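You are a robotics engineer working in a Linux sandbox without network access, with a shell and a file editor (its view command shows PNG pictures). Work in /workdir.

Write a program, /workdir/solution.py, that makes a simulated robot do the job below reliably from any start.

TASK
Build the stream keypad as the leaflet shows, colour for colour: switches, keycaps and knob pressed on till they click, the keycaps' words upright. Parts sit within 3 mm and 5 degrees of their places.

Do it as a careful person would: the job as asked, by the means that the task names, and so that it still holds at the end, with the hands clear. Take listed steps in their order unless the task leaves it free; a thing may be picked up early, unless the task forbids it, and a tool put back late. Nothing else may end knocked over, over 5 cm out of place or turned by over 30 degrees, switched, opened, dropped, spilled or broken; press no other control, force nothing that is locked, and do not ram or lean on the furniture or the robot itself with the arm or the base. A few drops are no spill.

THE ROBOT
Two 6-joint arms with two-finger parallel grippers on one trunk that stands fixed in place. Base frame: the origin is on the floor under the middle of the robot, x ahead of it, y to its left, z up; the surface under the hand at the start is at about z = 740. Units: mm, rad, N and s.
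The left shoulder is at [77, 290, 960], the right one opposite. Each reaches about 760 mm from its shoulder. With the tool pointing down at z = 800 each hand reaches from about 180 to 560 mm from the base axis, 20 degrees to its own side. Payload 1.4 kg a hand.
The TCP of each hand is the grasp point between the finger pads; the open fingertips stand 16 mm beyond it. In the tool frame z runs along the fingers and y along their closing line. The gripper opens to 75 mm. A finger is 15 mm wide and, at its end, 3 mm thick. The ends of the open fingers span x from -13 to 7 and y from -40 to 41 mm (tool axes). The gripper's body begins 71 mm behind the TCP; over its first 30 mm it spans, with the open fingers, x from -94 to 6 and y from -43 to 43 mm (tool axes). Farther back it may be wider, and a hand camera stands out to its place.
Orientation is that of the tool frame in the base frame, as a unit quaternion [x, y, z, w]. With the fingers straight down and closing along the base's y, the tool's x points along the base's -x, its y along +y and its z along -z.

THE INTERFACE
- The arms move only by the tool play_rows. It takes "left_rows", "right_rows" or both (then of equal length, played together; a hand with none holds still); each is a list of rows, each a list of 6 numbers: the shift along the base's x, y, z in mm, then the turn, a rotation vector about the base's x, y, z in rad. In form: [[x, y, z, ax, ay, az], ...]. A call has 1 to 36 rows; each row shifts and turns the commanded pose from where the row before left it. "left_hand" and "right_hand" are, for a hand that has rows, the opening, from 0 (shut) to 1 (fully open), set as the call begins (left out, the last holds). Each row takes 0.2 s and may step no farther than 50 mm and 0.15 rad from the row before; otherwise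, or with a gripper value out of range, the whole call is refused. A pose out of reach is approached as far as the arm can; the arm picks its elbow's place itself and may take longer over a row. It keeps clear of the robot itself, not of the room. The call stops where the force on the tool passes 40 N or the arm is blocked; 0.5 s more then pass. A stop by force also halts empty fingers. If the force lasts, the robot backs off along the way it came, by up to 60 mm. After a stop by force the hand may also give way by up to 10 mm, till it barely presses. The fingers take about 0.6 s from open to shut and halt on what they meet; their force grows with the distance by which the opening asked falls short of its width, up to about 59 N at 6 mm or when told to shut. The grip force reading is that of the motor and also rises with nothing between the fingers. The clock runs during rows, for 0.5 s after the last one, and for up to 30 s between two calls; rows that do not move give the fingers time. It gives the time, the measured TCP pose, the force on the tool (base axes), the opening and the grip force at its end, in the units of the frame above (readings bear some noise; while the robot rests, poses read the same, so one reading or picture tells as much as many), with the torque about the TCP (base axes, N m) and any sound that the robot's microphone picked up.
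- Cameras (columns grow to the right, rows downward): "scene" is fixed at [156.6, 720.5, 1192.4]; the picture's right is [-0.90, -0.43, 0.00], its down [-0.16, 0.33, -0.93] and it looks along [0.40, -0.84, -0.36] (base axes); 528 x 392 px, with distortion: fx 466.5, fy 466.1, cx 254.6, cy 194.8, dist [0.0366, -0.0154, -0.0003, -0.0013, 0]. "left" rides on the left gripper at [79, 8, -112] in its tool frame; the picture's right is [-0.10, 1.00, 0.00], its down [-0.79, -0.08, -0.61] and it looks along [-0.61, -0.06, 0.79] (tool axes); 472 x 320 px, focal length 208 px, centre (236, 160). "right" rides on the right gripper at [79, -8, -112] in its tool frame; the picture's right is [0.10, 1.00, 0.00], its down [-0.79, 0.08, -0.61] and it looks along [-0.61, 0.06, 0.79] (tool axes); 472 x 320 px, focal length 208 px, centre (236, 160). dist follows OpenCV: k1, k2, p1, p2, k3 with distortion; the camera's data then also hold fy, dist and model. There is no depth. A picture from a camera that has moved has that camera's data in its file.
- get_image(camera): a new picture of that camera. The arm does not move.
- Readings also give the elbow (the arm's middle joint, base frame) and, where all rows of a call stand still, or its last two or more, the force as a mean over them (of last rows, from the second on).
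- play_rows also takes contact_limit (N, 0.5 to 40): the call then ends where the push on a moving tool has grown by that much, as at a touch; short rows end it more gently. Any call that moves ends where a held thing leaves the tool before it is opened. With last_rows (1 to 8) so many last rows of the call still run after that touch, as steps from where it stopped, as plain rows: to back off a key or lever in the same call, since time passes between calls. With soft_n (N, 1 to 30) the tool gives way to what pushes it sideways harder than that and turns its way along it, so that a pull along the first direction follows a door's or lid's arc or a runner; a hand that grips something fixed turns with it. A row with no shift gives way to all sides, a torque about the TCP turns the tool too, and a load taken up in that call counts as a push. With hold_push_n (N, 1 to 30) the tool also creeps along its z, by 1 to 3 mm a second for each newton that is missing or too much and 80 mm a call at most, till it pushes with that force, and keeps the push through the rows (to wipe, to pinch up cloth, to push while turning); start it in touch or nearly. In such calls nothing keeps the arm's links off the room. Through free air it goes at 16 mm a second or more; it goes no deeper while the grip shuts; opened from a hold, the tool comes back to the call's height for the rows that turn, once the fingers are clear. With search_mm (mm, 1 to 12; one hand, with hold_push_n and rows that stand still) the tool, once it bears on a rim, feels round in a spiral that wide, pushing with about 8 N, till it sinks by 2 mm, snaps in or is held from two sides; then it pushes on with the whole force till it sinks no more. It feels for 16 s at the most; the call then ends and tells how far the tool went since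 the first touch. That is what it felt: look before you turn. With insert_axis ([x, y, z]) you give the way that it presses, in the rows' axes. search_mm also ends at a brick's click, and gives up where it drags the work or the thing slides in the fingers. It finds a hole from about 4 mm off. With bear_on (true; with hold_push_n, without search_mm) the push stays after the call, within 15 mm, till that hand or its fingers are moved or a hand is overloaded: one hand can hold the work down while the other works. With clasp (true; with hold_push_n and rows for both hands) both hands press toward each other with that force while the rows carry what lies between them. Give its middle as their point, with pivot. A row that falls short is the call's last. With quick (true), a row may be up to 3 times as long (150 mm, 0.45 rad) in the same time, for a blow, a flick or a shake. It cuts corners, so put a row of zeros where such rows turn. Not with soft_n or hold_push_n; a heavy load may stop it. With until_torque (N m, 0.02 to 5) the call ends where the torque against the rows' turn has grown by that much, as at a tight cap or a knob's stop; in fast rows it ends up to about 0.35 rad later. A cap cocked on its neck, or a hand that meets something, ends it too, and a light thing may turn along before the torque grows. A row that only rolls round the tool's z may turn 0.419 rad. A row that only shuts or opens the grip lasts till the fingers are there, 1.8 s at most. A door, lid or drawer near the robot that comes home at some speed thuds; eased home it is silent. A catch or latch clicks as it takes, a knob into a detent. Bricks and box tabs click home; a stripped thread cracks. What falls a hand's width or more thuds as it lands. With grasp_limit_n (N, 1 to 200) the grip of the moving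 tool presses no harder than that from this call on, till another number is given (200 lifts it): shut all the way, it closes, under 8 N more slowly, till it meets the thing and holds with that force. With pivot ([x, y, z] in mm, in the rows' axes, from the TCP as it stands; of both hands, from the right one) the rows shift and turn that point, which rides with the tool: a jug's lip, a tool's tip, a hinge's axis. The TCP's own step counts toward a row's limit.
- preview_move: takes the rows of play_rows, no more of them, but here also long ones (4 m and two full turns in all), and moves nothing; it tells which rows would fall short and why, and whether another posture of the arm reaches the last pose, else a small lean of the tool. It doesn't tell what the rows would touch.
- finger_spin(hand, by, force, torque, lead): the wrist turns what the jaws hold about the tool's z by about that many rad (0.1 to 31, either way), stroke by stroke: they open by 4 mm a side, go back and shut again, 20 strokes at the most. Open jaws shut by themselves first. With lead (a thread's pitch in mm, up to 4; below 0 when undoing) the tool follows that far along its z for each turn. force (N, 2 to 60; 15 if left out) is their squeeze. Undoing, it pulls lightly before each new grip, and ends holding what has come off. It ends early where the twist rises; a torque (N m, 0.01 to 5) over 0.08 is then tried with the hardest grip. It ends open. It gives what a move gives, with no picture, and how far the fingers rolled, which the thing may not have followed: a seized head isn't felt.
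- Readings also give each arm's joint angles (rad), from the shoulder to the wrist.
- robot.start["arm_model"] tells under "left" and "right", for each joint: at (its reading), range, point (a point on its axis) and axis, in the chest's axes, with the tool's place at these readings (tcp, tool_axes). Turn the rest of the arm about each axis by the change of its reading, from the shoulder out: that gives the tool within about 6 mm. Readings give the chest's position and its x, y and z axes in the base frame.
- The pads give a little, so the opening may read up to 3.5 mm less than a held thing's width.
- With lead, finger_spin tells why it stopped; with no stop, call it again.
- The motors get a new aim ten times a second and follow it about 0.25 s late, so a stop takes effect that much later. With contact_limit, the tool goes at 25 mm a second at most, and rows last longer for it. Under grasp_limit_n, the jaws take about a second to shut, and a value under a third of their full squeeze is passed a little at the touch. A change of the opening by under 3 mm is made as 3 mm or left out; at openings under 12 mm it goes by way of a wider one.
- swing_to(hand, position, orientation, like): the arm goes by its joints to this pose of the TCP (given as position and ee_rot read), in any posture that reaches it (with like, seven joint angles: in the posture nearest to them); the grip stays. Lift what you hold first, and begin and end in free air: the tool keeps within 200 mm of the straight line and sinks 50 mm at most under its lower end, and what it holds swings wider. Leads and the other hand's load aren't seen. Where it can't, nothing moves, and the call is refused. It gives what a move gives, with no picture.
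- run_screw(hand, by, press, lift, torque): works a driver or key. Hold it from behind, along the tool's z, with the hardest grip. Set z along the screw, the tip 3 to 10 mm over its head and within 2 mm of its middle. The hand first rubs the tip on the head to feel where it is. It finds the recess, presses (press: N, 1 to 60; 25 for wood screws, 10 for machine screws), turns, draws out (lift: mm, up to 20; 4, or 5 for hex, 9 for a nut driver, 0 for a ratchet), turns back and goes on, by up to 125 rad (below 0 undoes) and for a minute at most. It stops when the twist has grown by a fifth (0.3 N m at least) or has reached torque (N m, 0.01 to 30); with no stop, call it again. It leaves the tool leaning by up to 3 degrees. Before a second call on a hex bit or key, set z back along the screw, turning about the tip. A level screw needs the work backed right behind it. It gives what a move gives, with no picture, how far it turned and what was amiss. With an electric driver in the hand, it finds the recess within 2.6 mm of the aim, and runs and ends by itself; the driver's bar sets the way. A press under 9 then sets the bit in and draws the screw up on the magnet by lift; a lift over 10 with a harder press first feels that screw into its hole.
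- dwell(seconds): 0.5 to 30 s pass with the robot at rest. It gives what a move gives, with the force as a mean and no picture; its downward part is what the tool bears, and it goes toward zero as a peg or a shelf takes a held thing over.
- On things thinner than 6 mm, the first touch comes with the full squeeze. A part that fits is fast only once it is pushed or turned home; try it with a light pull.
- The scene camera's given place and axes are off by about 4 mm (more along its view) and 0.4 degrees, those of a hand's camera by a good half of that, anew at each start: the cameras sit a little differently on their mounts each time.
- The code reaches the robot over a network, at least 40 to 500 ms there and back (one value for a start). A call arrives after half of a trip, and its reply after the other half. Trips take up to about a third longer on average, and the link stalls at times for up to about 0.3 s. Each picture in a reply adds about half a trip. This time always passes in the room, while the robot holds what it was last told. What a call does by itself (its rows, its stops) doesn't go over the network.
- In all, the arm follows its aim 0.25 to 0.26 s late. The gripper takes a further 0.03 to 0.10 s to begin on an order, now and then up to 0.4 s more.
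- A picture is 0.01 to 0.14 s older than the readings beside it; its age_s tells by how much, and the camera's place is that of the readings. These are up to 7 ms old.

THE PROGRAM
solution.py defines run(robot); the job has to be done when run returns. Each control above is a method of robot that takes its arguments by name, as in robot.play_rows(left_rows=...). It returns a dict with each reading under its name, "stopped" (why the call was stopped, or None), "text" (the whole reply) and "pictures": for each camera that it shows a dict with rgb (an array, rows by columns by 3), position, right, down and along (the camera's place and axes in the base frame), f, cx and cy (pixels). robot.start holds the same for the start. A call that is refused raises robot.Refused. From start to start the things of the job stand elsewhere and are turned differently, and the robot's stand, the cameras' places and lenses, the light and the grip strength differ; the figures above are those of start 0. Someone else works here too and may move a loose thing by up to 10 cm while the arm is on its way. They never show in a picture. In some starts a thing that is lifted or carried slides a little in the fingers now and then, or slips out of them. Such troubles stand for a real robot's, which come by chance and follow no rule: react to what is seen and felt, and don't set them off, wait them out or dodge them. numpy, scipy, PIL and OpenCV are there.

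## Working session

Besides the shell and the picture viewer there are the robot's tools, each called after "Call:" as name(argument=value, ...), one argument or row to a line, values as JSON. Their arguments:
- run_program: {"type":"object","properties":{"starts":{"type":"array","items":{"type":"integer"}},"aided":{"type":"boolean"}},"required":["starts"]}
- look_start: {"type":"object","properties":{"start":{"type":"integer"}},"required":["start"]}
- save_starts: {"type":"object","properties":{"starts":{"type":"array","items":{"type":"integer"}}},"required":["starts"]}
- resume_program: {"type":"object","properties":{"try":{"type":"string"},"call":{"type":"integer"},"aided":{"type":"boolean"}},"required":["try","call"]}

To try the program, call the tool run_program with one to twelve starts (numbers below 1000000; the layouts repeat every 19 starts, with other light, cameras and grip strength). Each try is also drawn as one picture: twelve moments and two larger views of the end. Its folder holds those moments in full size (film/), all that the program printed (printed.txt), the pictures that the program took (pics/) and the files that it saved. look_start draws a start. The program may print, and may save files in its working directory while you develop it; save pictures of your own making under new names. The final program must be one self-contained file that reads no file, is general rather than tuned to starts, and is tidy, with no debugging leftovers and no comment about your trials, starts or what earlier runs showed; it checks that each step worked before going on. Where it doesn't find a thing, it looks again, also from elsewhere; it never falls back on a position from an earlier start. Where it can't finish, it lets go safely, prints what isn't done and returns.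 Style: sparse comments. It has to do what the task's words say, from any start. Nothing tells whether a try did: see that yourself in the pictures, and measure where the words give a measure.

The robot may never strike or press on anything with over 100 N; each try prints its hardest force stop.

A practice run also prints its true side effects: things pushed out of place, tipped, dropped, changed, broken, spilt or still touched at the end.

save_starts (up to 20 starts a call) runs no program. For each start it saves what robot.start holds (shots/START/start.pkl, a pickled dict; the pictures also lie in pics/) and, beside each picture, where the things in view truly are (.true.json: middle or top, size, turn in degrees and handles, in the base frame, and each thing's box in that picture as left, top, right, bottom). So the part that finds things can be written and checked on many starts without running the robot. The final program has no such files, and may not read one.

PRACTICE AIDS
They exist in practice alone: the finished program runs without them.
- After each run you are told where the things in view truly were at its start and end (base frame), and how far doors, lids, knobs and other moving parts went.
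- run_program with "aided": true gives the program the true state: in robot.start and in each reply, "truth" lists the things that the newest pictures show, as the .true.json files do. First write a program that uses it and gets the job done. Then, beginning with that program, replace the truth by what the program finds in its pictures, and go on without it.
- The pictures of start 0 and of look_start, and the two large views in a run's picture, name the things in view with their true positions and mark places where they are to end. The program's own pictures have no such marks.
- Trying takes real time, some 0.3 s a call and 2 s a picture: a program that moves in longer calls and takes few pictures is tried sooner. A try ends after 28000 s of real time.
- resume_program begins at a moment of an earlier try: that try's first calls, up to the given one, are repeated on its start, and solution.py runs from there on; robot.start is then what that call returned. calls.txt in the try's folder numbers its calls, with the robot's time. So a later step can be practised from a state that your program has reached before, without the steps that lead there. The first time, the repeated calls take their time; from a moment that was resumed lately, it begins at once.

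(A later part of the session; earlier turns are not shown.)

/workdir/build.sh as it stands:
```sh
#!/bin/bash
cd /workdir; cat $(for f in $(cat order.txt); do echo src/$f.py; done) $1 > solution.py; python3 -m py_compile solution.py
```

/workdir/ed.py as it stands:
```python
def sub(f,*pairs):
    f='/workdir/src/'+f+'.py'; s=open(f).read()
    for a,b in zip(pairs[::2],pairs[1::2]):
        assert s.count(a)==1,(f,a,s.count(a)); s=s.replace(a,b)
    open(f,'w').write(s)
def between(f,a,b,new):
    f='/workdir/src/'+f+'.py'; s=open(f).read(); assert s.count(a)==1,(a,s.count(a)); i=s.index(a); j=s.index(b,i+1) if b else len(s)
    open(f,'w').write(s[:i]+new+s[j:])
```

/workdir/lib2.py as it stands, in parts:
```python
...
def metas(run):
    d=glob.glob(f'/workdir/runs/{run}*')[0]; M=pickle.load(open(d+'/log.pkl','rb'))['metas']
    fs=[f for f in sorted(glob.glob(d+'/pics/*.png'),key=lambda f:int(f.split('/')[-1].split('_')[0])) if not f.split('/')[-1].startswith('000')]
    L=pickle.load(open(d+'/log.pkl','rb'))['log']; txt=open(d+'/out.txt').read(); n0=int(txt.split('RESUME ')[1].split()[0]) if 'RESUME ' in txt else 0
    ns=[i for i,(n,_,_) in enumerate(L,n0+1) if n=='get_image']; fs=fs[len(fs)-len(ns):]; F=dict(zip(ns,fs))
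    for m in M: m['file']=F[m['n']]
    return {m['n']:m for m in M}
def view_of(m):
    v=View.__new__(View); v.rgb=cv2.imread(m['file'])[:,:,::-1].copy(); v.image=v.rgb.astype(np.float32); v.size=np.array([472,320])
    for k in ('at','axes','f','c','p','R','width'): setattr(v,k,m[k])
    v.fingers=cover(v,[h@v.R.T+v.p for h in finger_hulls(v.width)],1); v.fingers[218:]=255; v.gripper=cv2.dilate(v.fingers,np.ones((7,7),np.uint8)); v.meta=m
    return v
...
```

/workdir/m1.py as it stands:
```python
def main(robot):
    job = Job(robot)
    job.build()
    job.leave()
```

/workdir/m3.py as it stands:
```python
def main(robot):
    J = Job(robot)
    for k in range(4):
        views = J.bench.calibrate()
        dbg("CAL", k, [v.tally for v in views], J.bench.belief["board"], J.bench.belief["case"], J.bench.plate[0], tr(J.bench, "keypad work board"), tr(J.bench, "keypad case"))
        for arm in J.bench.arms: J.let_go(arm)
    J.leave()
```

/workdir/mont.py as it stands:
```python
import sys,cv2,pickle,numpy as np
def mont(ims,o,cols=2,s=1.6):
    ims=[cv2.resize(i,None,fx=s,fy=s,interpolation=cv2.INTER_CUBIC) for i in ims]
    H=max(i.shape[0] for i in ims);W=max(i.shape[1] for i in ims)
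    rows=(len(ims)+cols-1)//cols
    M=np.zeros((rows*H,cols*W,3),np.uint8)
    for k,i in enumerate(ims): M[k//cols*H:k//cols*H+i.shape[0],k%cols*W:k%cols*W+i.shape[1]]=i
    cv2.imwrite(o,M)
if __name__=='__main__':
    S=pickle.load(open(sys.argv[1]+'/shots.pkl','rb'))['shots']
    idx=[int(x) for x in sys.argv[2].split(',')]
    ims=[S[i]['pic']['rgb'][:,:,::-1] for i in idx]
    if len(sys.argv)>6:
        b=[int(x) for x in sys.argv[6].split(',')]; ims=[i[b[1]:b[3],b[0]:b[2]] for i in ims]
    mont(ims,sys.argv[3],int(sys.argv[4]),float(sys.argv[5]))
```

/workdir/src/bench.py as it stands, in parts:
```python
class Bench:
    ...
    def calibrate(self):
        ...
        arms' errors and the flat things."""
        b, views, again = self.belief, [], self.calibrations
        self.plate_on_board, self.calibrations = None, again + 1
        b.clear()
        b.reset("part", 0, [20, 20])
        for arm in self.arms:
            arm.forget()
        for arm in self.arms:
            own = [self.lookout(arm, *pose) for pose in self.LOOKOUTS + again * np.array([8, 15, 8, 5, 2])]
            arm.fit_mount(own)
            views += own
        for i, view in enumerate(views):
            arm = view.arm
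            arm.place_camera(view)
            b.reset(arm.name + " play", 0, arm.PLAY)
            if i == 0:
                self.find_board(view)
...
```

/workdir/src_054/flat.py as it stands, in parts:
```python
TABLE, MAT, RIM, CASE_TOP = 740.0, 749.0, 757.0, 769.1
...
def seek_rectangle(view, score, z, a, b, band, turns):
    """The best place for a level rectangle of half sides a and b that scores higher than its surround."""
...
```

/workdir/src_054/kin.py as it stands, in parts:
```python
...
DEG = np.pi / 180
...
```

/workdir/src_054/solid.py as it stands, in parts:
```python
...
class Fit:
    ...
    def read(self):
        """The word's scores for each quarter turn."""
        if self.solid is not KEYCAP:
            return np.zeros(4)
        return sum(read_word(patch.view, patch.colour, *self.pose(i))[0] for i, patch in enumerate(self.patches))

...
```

View /workdir/v/a.png

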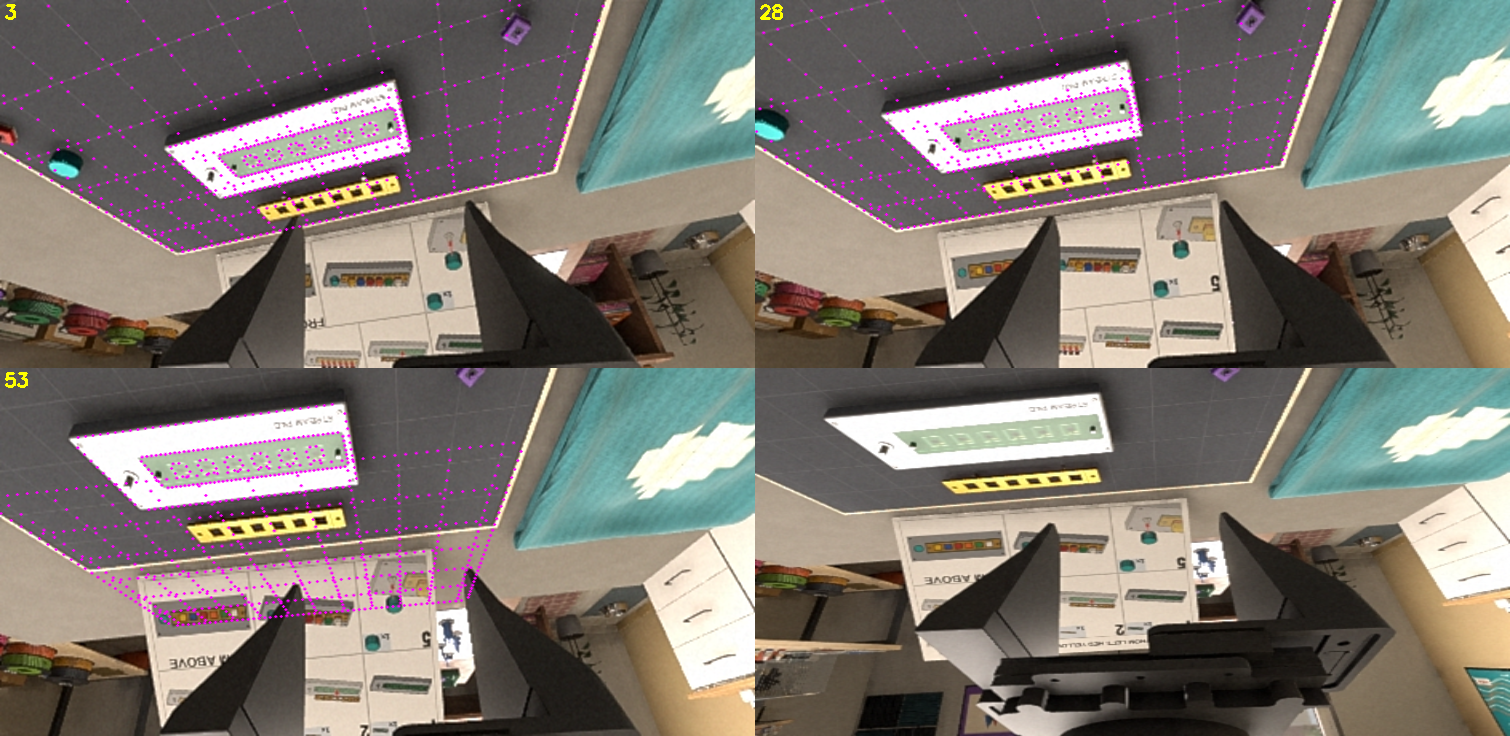

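```bash
cd /workdir && sed -n '/^def metas/,/^def drawn/p' lib2.py; cat > t32.py <<'E'
from lib2 import *
import lib2
np.set_printoptions(precision=2,suppress=True,linewidth=200)
cases=[]
for d in sorted(glob.glob('/workdir/runs/0[45]*/log.pkl')):
    run=d.split('/')[3]
    if 'RESUME' in open(d[:-7]+'out.txt').read() or run[:3] in('042','047','053'): continue
    try: M=metas(run)
    except Exception: continue
    ks=sorted(M)
    if len(ks)<10: continue
    for k in (ks[::10] if run.startswith('056') else ks[:1]): cases.append((run,k,M[k]))
for run,k,m in cases:
    v=view_of(m); light=v.image.mean(2); out=[]
    lo,hi=np.percentile(light[:130],(15,80)); t=np.sqrt(lo*hi)
    for dark in (np.clip((0.75*hi-light)/(0.15*hi),-1,1), np.clip((t-light)/(0.2*t),-1,1)):
        s,place=seek_rectangle(v,dark,MAT,268,153,30,np.arange(-110,-69,2)*DEG)
        out.append('%.2f %s'%(s,np.round((place-m['places']['board'])*[1,1,57])))
    print(run,k,'%.0f'%m['places']['board'][0],'%.0f %.0f'%(lo,hi),*out,sep=' | ')
E
python t32.py
```

```text
def metas(run):
    d=glob.glob(f'/workdir/runs/{run}*')[0]; M=pickle.load(open(d+'/log.pkl','rb'))['metas']
    fs=[f for f in sorted(glob.glob(d+'/pics/*.png'),key=lambda f:int(f.split('/')[-1].split('_')[0])) if not f.split('/')[-1].startswith('000')]
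    L=pickle.load(open(d+'/log.pkl','rb'))['log']; txt=open(d+'/out.txt').read(); n0=int(txt.split('RESUME ')[1].split()[0]) if 'RESUME ' in txt else 0
    ns=[i for i,(n,_,_) in enumerate(L,n0+1) if n=='get_image']; fs=fs[len(fs)-len(ns):]; F=dict(zip(ns,fs))
    for m in M: m['file']=F[m['n']]
    return {m['n']:m for m in M}
def view_of(m):
    v=View.__new__(View); v.rgb=cv2.imread(m['file'])[:,:,::-1].copy(); v.image=v.rgb.astype(np.float32); v.size=np.array([472,320])
    for k in ('at','axes','f','c','p','R','width'): setattr(v,k,m[k])
    v.fingers=cover(v,[h@v.R.T+v.p for h in finger_hulls(v.width)],1); v.fingers[218:]=255; v.gripper=cv2.dilate(v.fingers,np.ones((7,7),np.uint8)); v.meta=m
    return v
def drawn(m,s=1.6,rows=230):
040_start0 | 3 | 616 | 76 140 | 0.37 [ 2. -2.  1.] | 0.37 [ 2. -2.  1.]
040_start1 | 3 | 625 | 81 130 | 0.30 [-15.  -3.   0.] | 0.30 [  1. -75.   0.]
040_start10 | 3 | 523 | 68 160 | 0.37 [15.  1. -1.] | 0.29 [15.  1. -1.]
040_start11 | 3 | 618 | 92 171 | 0.48 [-0. -0. -0.] | 0.47 [-0. -0. -0.]
040_start12 | 3 | 625 | 81 130 | 0.30 [-15.  -3.   0.] | 0.30 [  1. -75.   0.]
040_start2 | 3 | 622 | 83 146 | 0.38 [-0. -0. -0.] | 0.38 [-0. -0. -0.]
040_start3 | 3 | 573 | 84 163 | 0.42 [ 1.  0. -0.] | 0.41 [ 1.  0. -0.]
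040_start5 | 3 | 574 | 77 134 | 0.42 [-0. -2. -0.] | 0.42 [-0. -2. -0.]
040_start6 | 3 | 624 | 99 158 | 0.34 [2. 5. 1.] | 0.37 [ 2.  1. -1.]
040_start7 | 3 | 632 | 95 170 | 0.45 [ 2.  2. -0.] | 0.45 [ 2.  2. -0.]
040_start8 | 3 | 586 | 97 196 | 0.40 [-0. -3.  0.] | 0.37 [-0. -3.  0.]
040_start9 | 3 | 519 | 80 169 | 0.35 [27. -3. -3.] | 0.33 [-1. -3.  1.]
041_start13 | 3 | 529 | 91 180 | 0.35 [17. -2. -2.] | 0.32 [17. -2. -2.]
041_start14 | 3 | 629 | 106 177 | 0.46 [ 1. -2.  1.] | 0.47 [ 1. -2.  1.]
041_start15 | 3 | 554 | 80 139 | 0.31 [ 4. -2. -1.] | 0.32 [ 4. -2. -1.]
041_start16 | 3 | 519 | 55 116 | 0.36 [-1. -3.  1.] | 0.32 [-1. -3.  1.]
041_start17 | 3 | 572 | 79 167 | 0.38 [2. 1. 1.] | 0.38 [2. 1. 1.]
041_start18 | 3 | 515 | 63 150 | 0.31 [19.  1. -1.] | 0.26 [ 3.  1. -1.]
041_start23 | 3 | 525 | 89 171 | 0.33 [ 1. -3.  1.] | 0.32 [ 1. -3.  1.]
041_start25 | 3 | 613 | 82 147 | 0.38 [1. 2. 1.] | 0.38 [1. 2. 1.]
041_start31 | 3 | 612 | 93 155 | 0.39 [ 2. -2.  1.] | 0.40 [ 2. -2. -1.]
048_start11 | 3 | 618 | 92 171 | 0.47 [-0.  1. -0.] | 0.47 [-0.  1. -0.]
048_start20 | 3 | 619 | 87 150 | 0.41 [-1. -3. -1.] | 0.42 [-1. -3. -1.]
048_start22 | 3 | 573 | 84 168 | 0.46 [ 1. -2. -1.] | 0.45 [ 1. -2. -1.]
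048_start24 | 3 | 574 | 93 171 | 0.44 [0. 0. 0.] | 0.43 [0. 0. 0.]
048_start26 | 3 | 634 | 82 140 | 0.42 [ 0. -0.  0.] | 0.42 [ 0. -0.  0.]
048_start29 | 3 | 536 | 88 178 | 0.36 [-2. -3.  0.] | 0.31 [ 2. -3.  0.]
051_start38 | 3 | 618 | 77 130 | 0.39 [ 0. -0.  1.] | 0.40 [ 0. -0.  1.]
051_start40 | 3 | 622 | 91 153 | 0.45 [ 0. -3. -0.] | 0.47 [ 0. -3. -0.]
051_start42 | 3 | 525 | 83 161 | 0.35 [-3. -0.  1.] | 0.34 [-3. -0.  1.]
051_start44 | 3 | 612 | 89 143 | 0.37 [2. 3. 1.] | 0.40 [2. 3. 1.]
051_start46 | 3 | 586 | 88 164 | 0.38 [0. 0. 1.] | 0.37 [0. 0. 1.]
051_start47 | 3 | 519 | 93 169 | 0.33 [-1.  1. -0.] | 0.33 [-1.  1. -0.]
051_start51 | 3 | 529 | 63 138 | 0.36 [17.  0. -2.] | 0.31 [17.  0. -2.]
051_start52 | 3 | 630 | 94 172 | 0.42 [-0. -2.  0.] | 0.41 [-0. -2.  0.]
051_start53 | 3 | 555 | 93 159 | 0.32 [-1. -0.  1.] | 0.33 [-1. -0.  1.]
051_start54 | 3 | 520 | 81 166 | 0.36 [-2. -0.  1.] | 0.33 [-2. -0.  1.]
051_start55 | 3 | 573 | 81 161 | 0.39 [ 1.  0. -1.] | 0.38 [1. 0. 1.]
051_start56 | 3 | 515 | 77 147 | 0.34 [ 3.  0. -1.] | 0.30 [ 3.  0. -1.]
054_start55 | 3 | 572 | 81 161 | 0.39 [ 2. -0.  1.] | 0.39 [ 2. -0.  1.]
054_start58 | 3 | 618 | 78 130 | 0.45 [-0.  0. -1.] | 0.46 [-0.  0. -1.]
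054_start60 | 3 | 573 | 72 141 | 0.42 [ 1. -2. -1.] | 0.41 [ 1.  2. -1.]
054_start63 | 3 | 612 | 88 150 | 0.43 [ 2. -1.  1.] | 0.43 [ 2. -1.  1.]
054_start65 | 3 | 587 | 64 136 | 0.42 [-1. -2.  0.] | 0.38 [-1. -2.  0.]
054_start66 | 3 | 519 | 85 168 | 0.32 [-1. -1. -0.] | 0.32 [-1. -1. -0.]
054_start71 | 3 | 630 | 81 146 | 0.43 [-0. -1.  1.] | 0.43 [-0. -1.  1.]
054_start72 | 3 | 554 | 65 137 | 0.41 [-0.  1.  0.] | 0.32 [-0.  1.  0.]
056_start11 | 3 | 618 | 92 171 | 0.48 [ 0.  0. -0.] | 0.48 [ 0.  0. -0.]
056_start11 | 28 | 616 | 96 188 | 0.49 [ 2.  1. -1.] | 0.48 [ 2.  1. -1.]
056_start11 | 53 | 618 | 96 196 | 0.50 [ 0. -0. -0.] | 0.49 [ 0. -0. -0.]
056_start11 | 78 | 618 | 89 188 | 0.44 [ 0.  0. -0.] | 0.43 [ 0.  0. -0.]
056_start4 | 3 | 525 | 79 146 | 0.33 [-3. -2.  1.] | 0.33 [-3. -2.  1.]
056_start4 | 28 | 524 | 84 159 | 0.31 [-2. -3.  1.] | 0.31 [-2. -3.  1.]
056_start4 | 53 | 701 | 83 183 | 0.26 [-155.    2.   -0.] | 0.27 [-155.    2.   -0.]
```

```bash
cd /workdir && python - <<'E'
from ed import *
sub('bench','np.array([8, 15, 8, 5, 2])','np.array([0, -10, 12, 4, -3])')
E
./build.sh m3.py
```

```text
(no output)
```

Call:
run_program(
  starts=[4,12],
  aided=true,
)

```text
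start 4: the program ran to its end; ended at 195 s after 102 calls; force stops 0; side effects: none; picture: runs/057_start4/film.png
truly, at the start (base frame, mm): keypad case middle [527.0, 30.0, 766.0], turned -90.0 degrees; switch plate middle [617.0, 30.0, 759.0], turned -90.0 degrees; keypad switch middle [439.0, -204.0, 757.0], turned -138.0 degrees; stream keycap middle [267.0, 13.0, 745.0], turned -77.0 degrees; keypad switch middle [349.0, 193.0, 748.0], turned 176.0 degrees; stream keycap middle [367.0, -178.0, 754.0], turned -142.0 degrees; keypad switch middle [292.0, 58.0, 748.0], turned 21.0 degrees; stream keycap middle [383.0, 257.0, 754.0], turned 34.0 degrees; keypad switch middle [271.0, -122.0, 748.0], turned -12.0 degrees; stream keycap middle [377.0, -222.0, 754.0], turned -45.0 degrees; keypad switch middle [484.0, 234.0, 757.0], turned -130.0 degrees; stream keycap middle [306.0, 131.0, 745.0], turned 69.0 degrees; keypad switch middle [309.0, -56.0, 748.0], turned -164.0 degrees; stream keycap middle [262.0, 151.0, 745.0], turned 0.0 degrees; volume knob middle [482.0, -189.0, 757.0], turned -52.0 degrees; keypad work board middle [522.0, 30.0, 748.0], turned -90.0 degrees
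truly, at the end (base frame, mm): keypad case middle [527.0, 30.0, 766.0], turned -90.0 degrees; switch plate middle [617.0, 30.0, 759.0], turned -90.0 degrees; keypad switch middle [439.0, -204.0, 757.0], turned -138.0 degrees; stream keycap middle [267.0, 13.0, 745.0], turned -77.0 degrees; keypad switch middle [349.0, 193.0, 748.0], turned 176.0 degrees; stream keycap middle [367.0, -178.0, 754.0], turned -142.0 degrees; keypad switch middle [292.0, 58.0, 748.0], turned 21.0 degrees; stream keycap middle [383.0, 257.0, 754.0], turned 34.0 degrees; keypad switch middle [271.0, -122.0, 748.0], turned -12.0 degrees; stream keycap middle [377.0, -222.0, 754.0], turned -45.0 degrees; keypad switch middle [484.0, 234.0, 757.0], turned -130.0 degrees; stream keycap middle [306.0, 131.0, 745.0], turned 69.0 degrees; keypad switch middle [309.0, -56.0, 748.0], turned -164.0 degrees; stream keycap middle [262.0, 151.0, 745.0], turned 0.0 degrees; volume knob middle [482.0, -189.0, 757.0], turned -52.0 degrees; teal t-shirt middle [552.0, 470.0, 751.0], its own corners (two of the hem, then the upper outer ends) [[395.0, 424.0, 749.0], [395.0, 516.0, 750.0], [497.0, 570.0, 750.0], [497.0, 369.0, 750.0]], the middle of its top edge [369.0, 470.0, 742.0], 28% lying open
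Not mounted: switch plate, red switch, yellow switch, blue switch, green switch, purple switch, orange switch, white keycap, green keycap, orange keycap, red keycap, blue keycap, yellow keycap, teal knob

start 12: the program ran to its end; ended at 200 s after 103 calls; force stops 0; side effects: none; picture: runs/057_start12/film.png
truly, at the start (base frame, mm): keypad case middle [627.0, 30.0, 766.0], turned -90.0 degrees; switch plate middle [717.0, 30.0, 759.0], turned -90.0 degrees; keypad switch middle [556.0, -171.0, 757.0], turned -177.0 degrees; stream keycap middle [342.0, 111.0, 745.0], turned -135.0 degrees; keypad switch middle [485.0, 225.0, 757.0], turned -136.0 degrees; stream keycap middle [449.0, -84.0, 745.0], turned -130.0 degrees; keypad switch middle [544.0, 227.0, 757.0], turned -66.0 degrees; stream keycap middle [478.0, 264.0, 754.0], turned -134.0 degrees; keypad switch middle [618.0, -227.0, 757.0], turned 83.0 degrees; stream keycap middle [448.0, -192.0, 745.0], turned -98.0 degrees; keypad switch middle [402.0, 88.0, 748.0], turned 83.0 degrees; stream keycap middle [393.0, 184.0, 745.0], turned 131.0 degrees; keypad switch middle [450.0, 136.0, 748.0], turned 135.0 degrees; stream keycap middle [372.0, 25.0, 745.0], turned 68.0 degrees; volume knob middle [541.0, -221.0, 757.0], turned -58.0 degrees; keypad work board middle [622.0, 30.0, 748.0], turned -90.0 degrees
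truly, at the end (base frame, mm): keypad case middle [627.0, 30.0, 766.0], turned -90.0 degrees; switch plate middle [717.0, 30.0, 759.0], turned -90.0 degrees; keypad switch middle [556.0, -171.0, 757.0], turned -177.0 degrees; stream keycap middle [342.0, 111.0, 745.0], turned -135.0 degrees; keypad switch middle [485.0, 225.0, 757.0], turned -136.0 degrees; stream keycap middle [449.0, -84.0, 745.0], turned -130.0 degrees; keypad switch middle [544.0, 227.0, 757.0], turned -66.0 degrees; stream keycap middle [478.0, 264.0, 754.0], turned -134.0 degrees; keypad switch middle [618.0, -227.0, 757.0], turned 83.0 degrees; stream keycap middle [448.0, -192.0, 745.0], turned -98.0 degrees; keypad switch middle [402.0, 88.0, 748.0], turned 83.0 degrees; stream keycap middle [393.0, 184.0, 745.0], turned 131.0 degrees; keypad switch middle [450.0, 136.0, 748.0], turned 135.0 degrees; stream keycap middle [372.0, 25.0, 745.0], turned 68.0 degrees; volume knob middle [541.0, -221.0, 757.0], turned -58.0 degrees; teal t-shirt middle [652.0, 470.0, 751.0], its own corners (two of the hem, then the upper outer ends) [[495.0, 424.0, 749.0], [495.0, 516.0, 750.0], [597.0, 570.0, 750.0], [597.0, 369.0, 750.0]], the middle of its top edge [469.0, 470.0, 742.0], 28% lying open
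Not mounted: switch plate, red switch, yellow switch, blue switch, green switch, purple switch, orange switch, white keycap, green keycap, orange keycap, red keycap, blue keycap, yellow keycap, teal knob
```

```bash
cd /workdir; grep -v "find plate" runs/057_*/out.txt | sed 's/\[{.*}\]//' | cut -c1-300; ./build.sh m1.py
```

```text
runs/057_start12/out.txt:22 CAL 0  [612.8  34.1  -1.6] [618.   33.9  -1.6] [708.8  34.8 757. ] [([622.0, 30.0, 748.0], -90.0, 0)] [([627.0, 30.0, 766.0], -90.0, 0)]
runs/057_start12/out.txt:47 CAL 1  [612.6  35.1  -1.6] [617.9  34.8  -1.6] [709.8  35.5 757. ] [([622.0, 30.0, 748.0], -90.0, 0)] [([627.0, 30.0, 766.0], -90.0, 0)]
runs/057_start12/out.txt:72 CAL 2  [612.3  34.2  -1.6] [617.6  33.8  -1.6] [710.2  34.7 757. ] [([622.0, 30.0, 748.0], -90.0, 0)] [([627.0, 30.0, 766.0], -90.0, 0)]
runs/057_start12/out.txt:98 CAL 3  [612.6  33.7  -1.6] [618.   33.1  -1.6] [709.7  34.6 757. ] [([622.0, 30.0, 748.0], -90.0, 0)] [([627.0, 30.0, 766.0], -90.0, 0)]
runs/057_start4/out.txt:22 CAL 0  [524.8  25.5  -1.6] [529.9  25.1  -1.6] [622.4  23.3 757. ] [([522.0, 30.0, 748.0], -90.0, 0)] [([527.0, 30.0, 766.0], -90.0, 0)]
runs/057_start4/out.txt:47 CAL 1  [524.   26.7  -1.6] [529.2  26.4  -1.6] [621.8  24.5 757. ] [([522.0, 30.0, 748.0], -90.0, 0)] [([527.0, 30.0, 766.0], -90.0, 0)]
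runs/057_start4/out.txt:72 CAL 2  [524.8  26.4  -1.6] [529.9  26.1  -1.6] [622.7  23.3 757. ] [] [([527.0, 30.0, 766.0], -90.0, 0)]
runs/057_start4/out.txt:97 CAL 3  [524.1  27.1  -1.6] [529.2  26.7  -1.6] [621.8  25.2 757. ] [([522.0, 30.0, 748.0], -90.0, 0)] [([527.0, 30.0, 766.0], -90.0, 0)]
```

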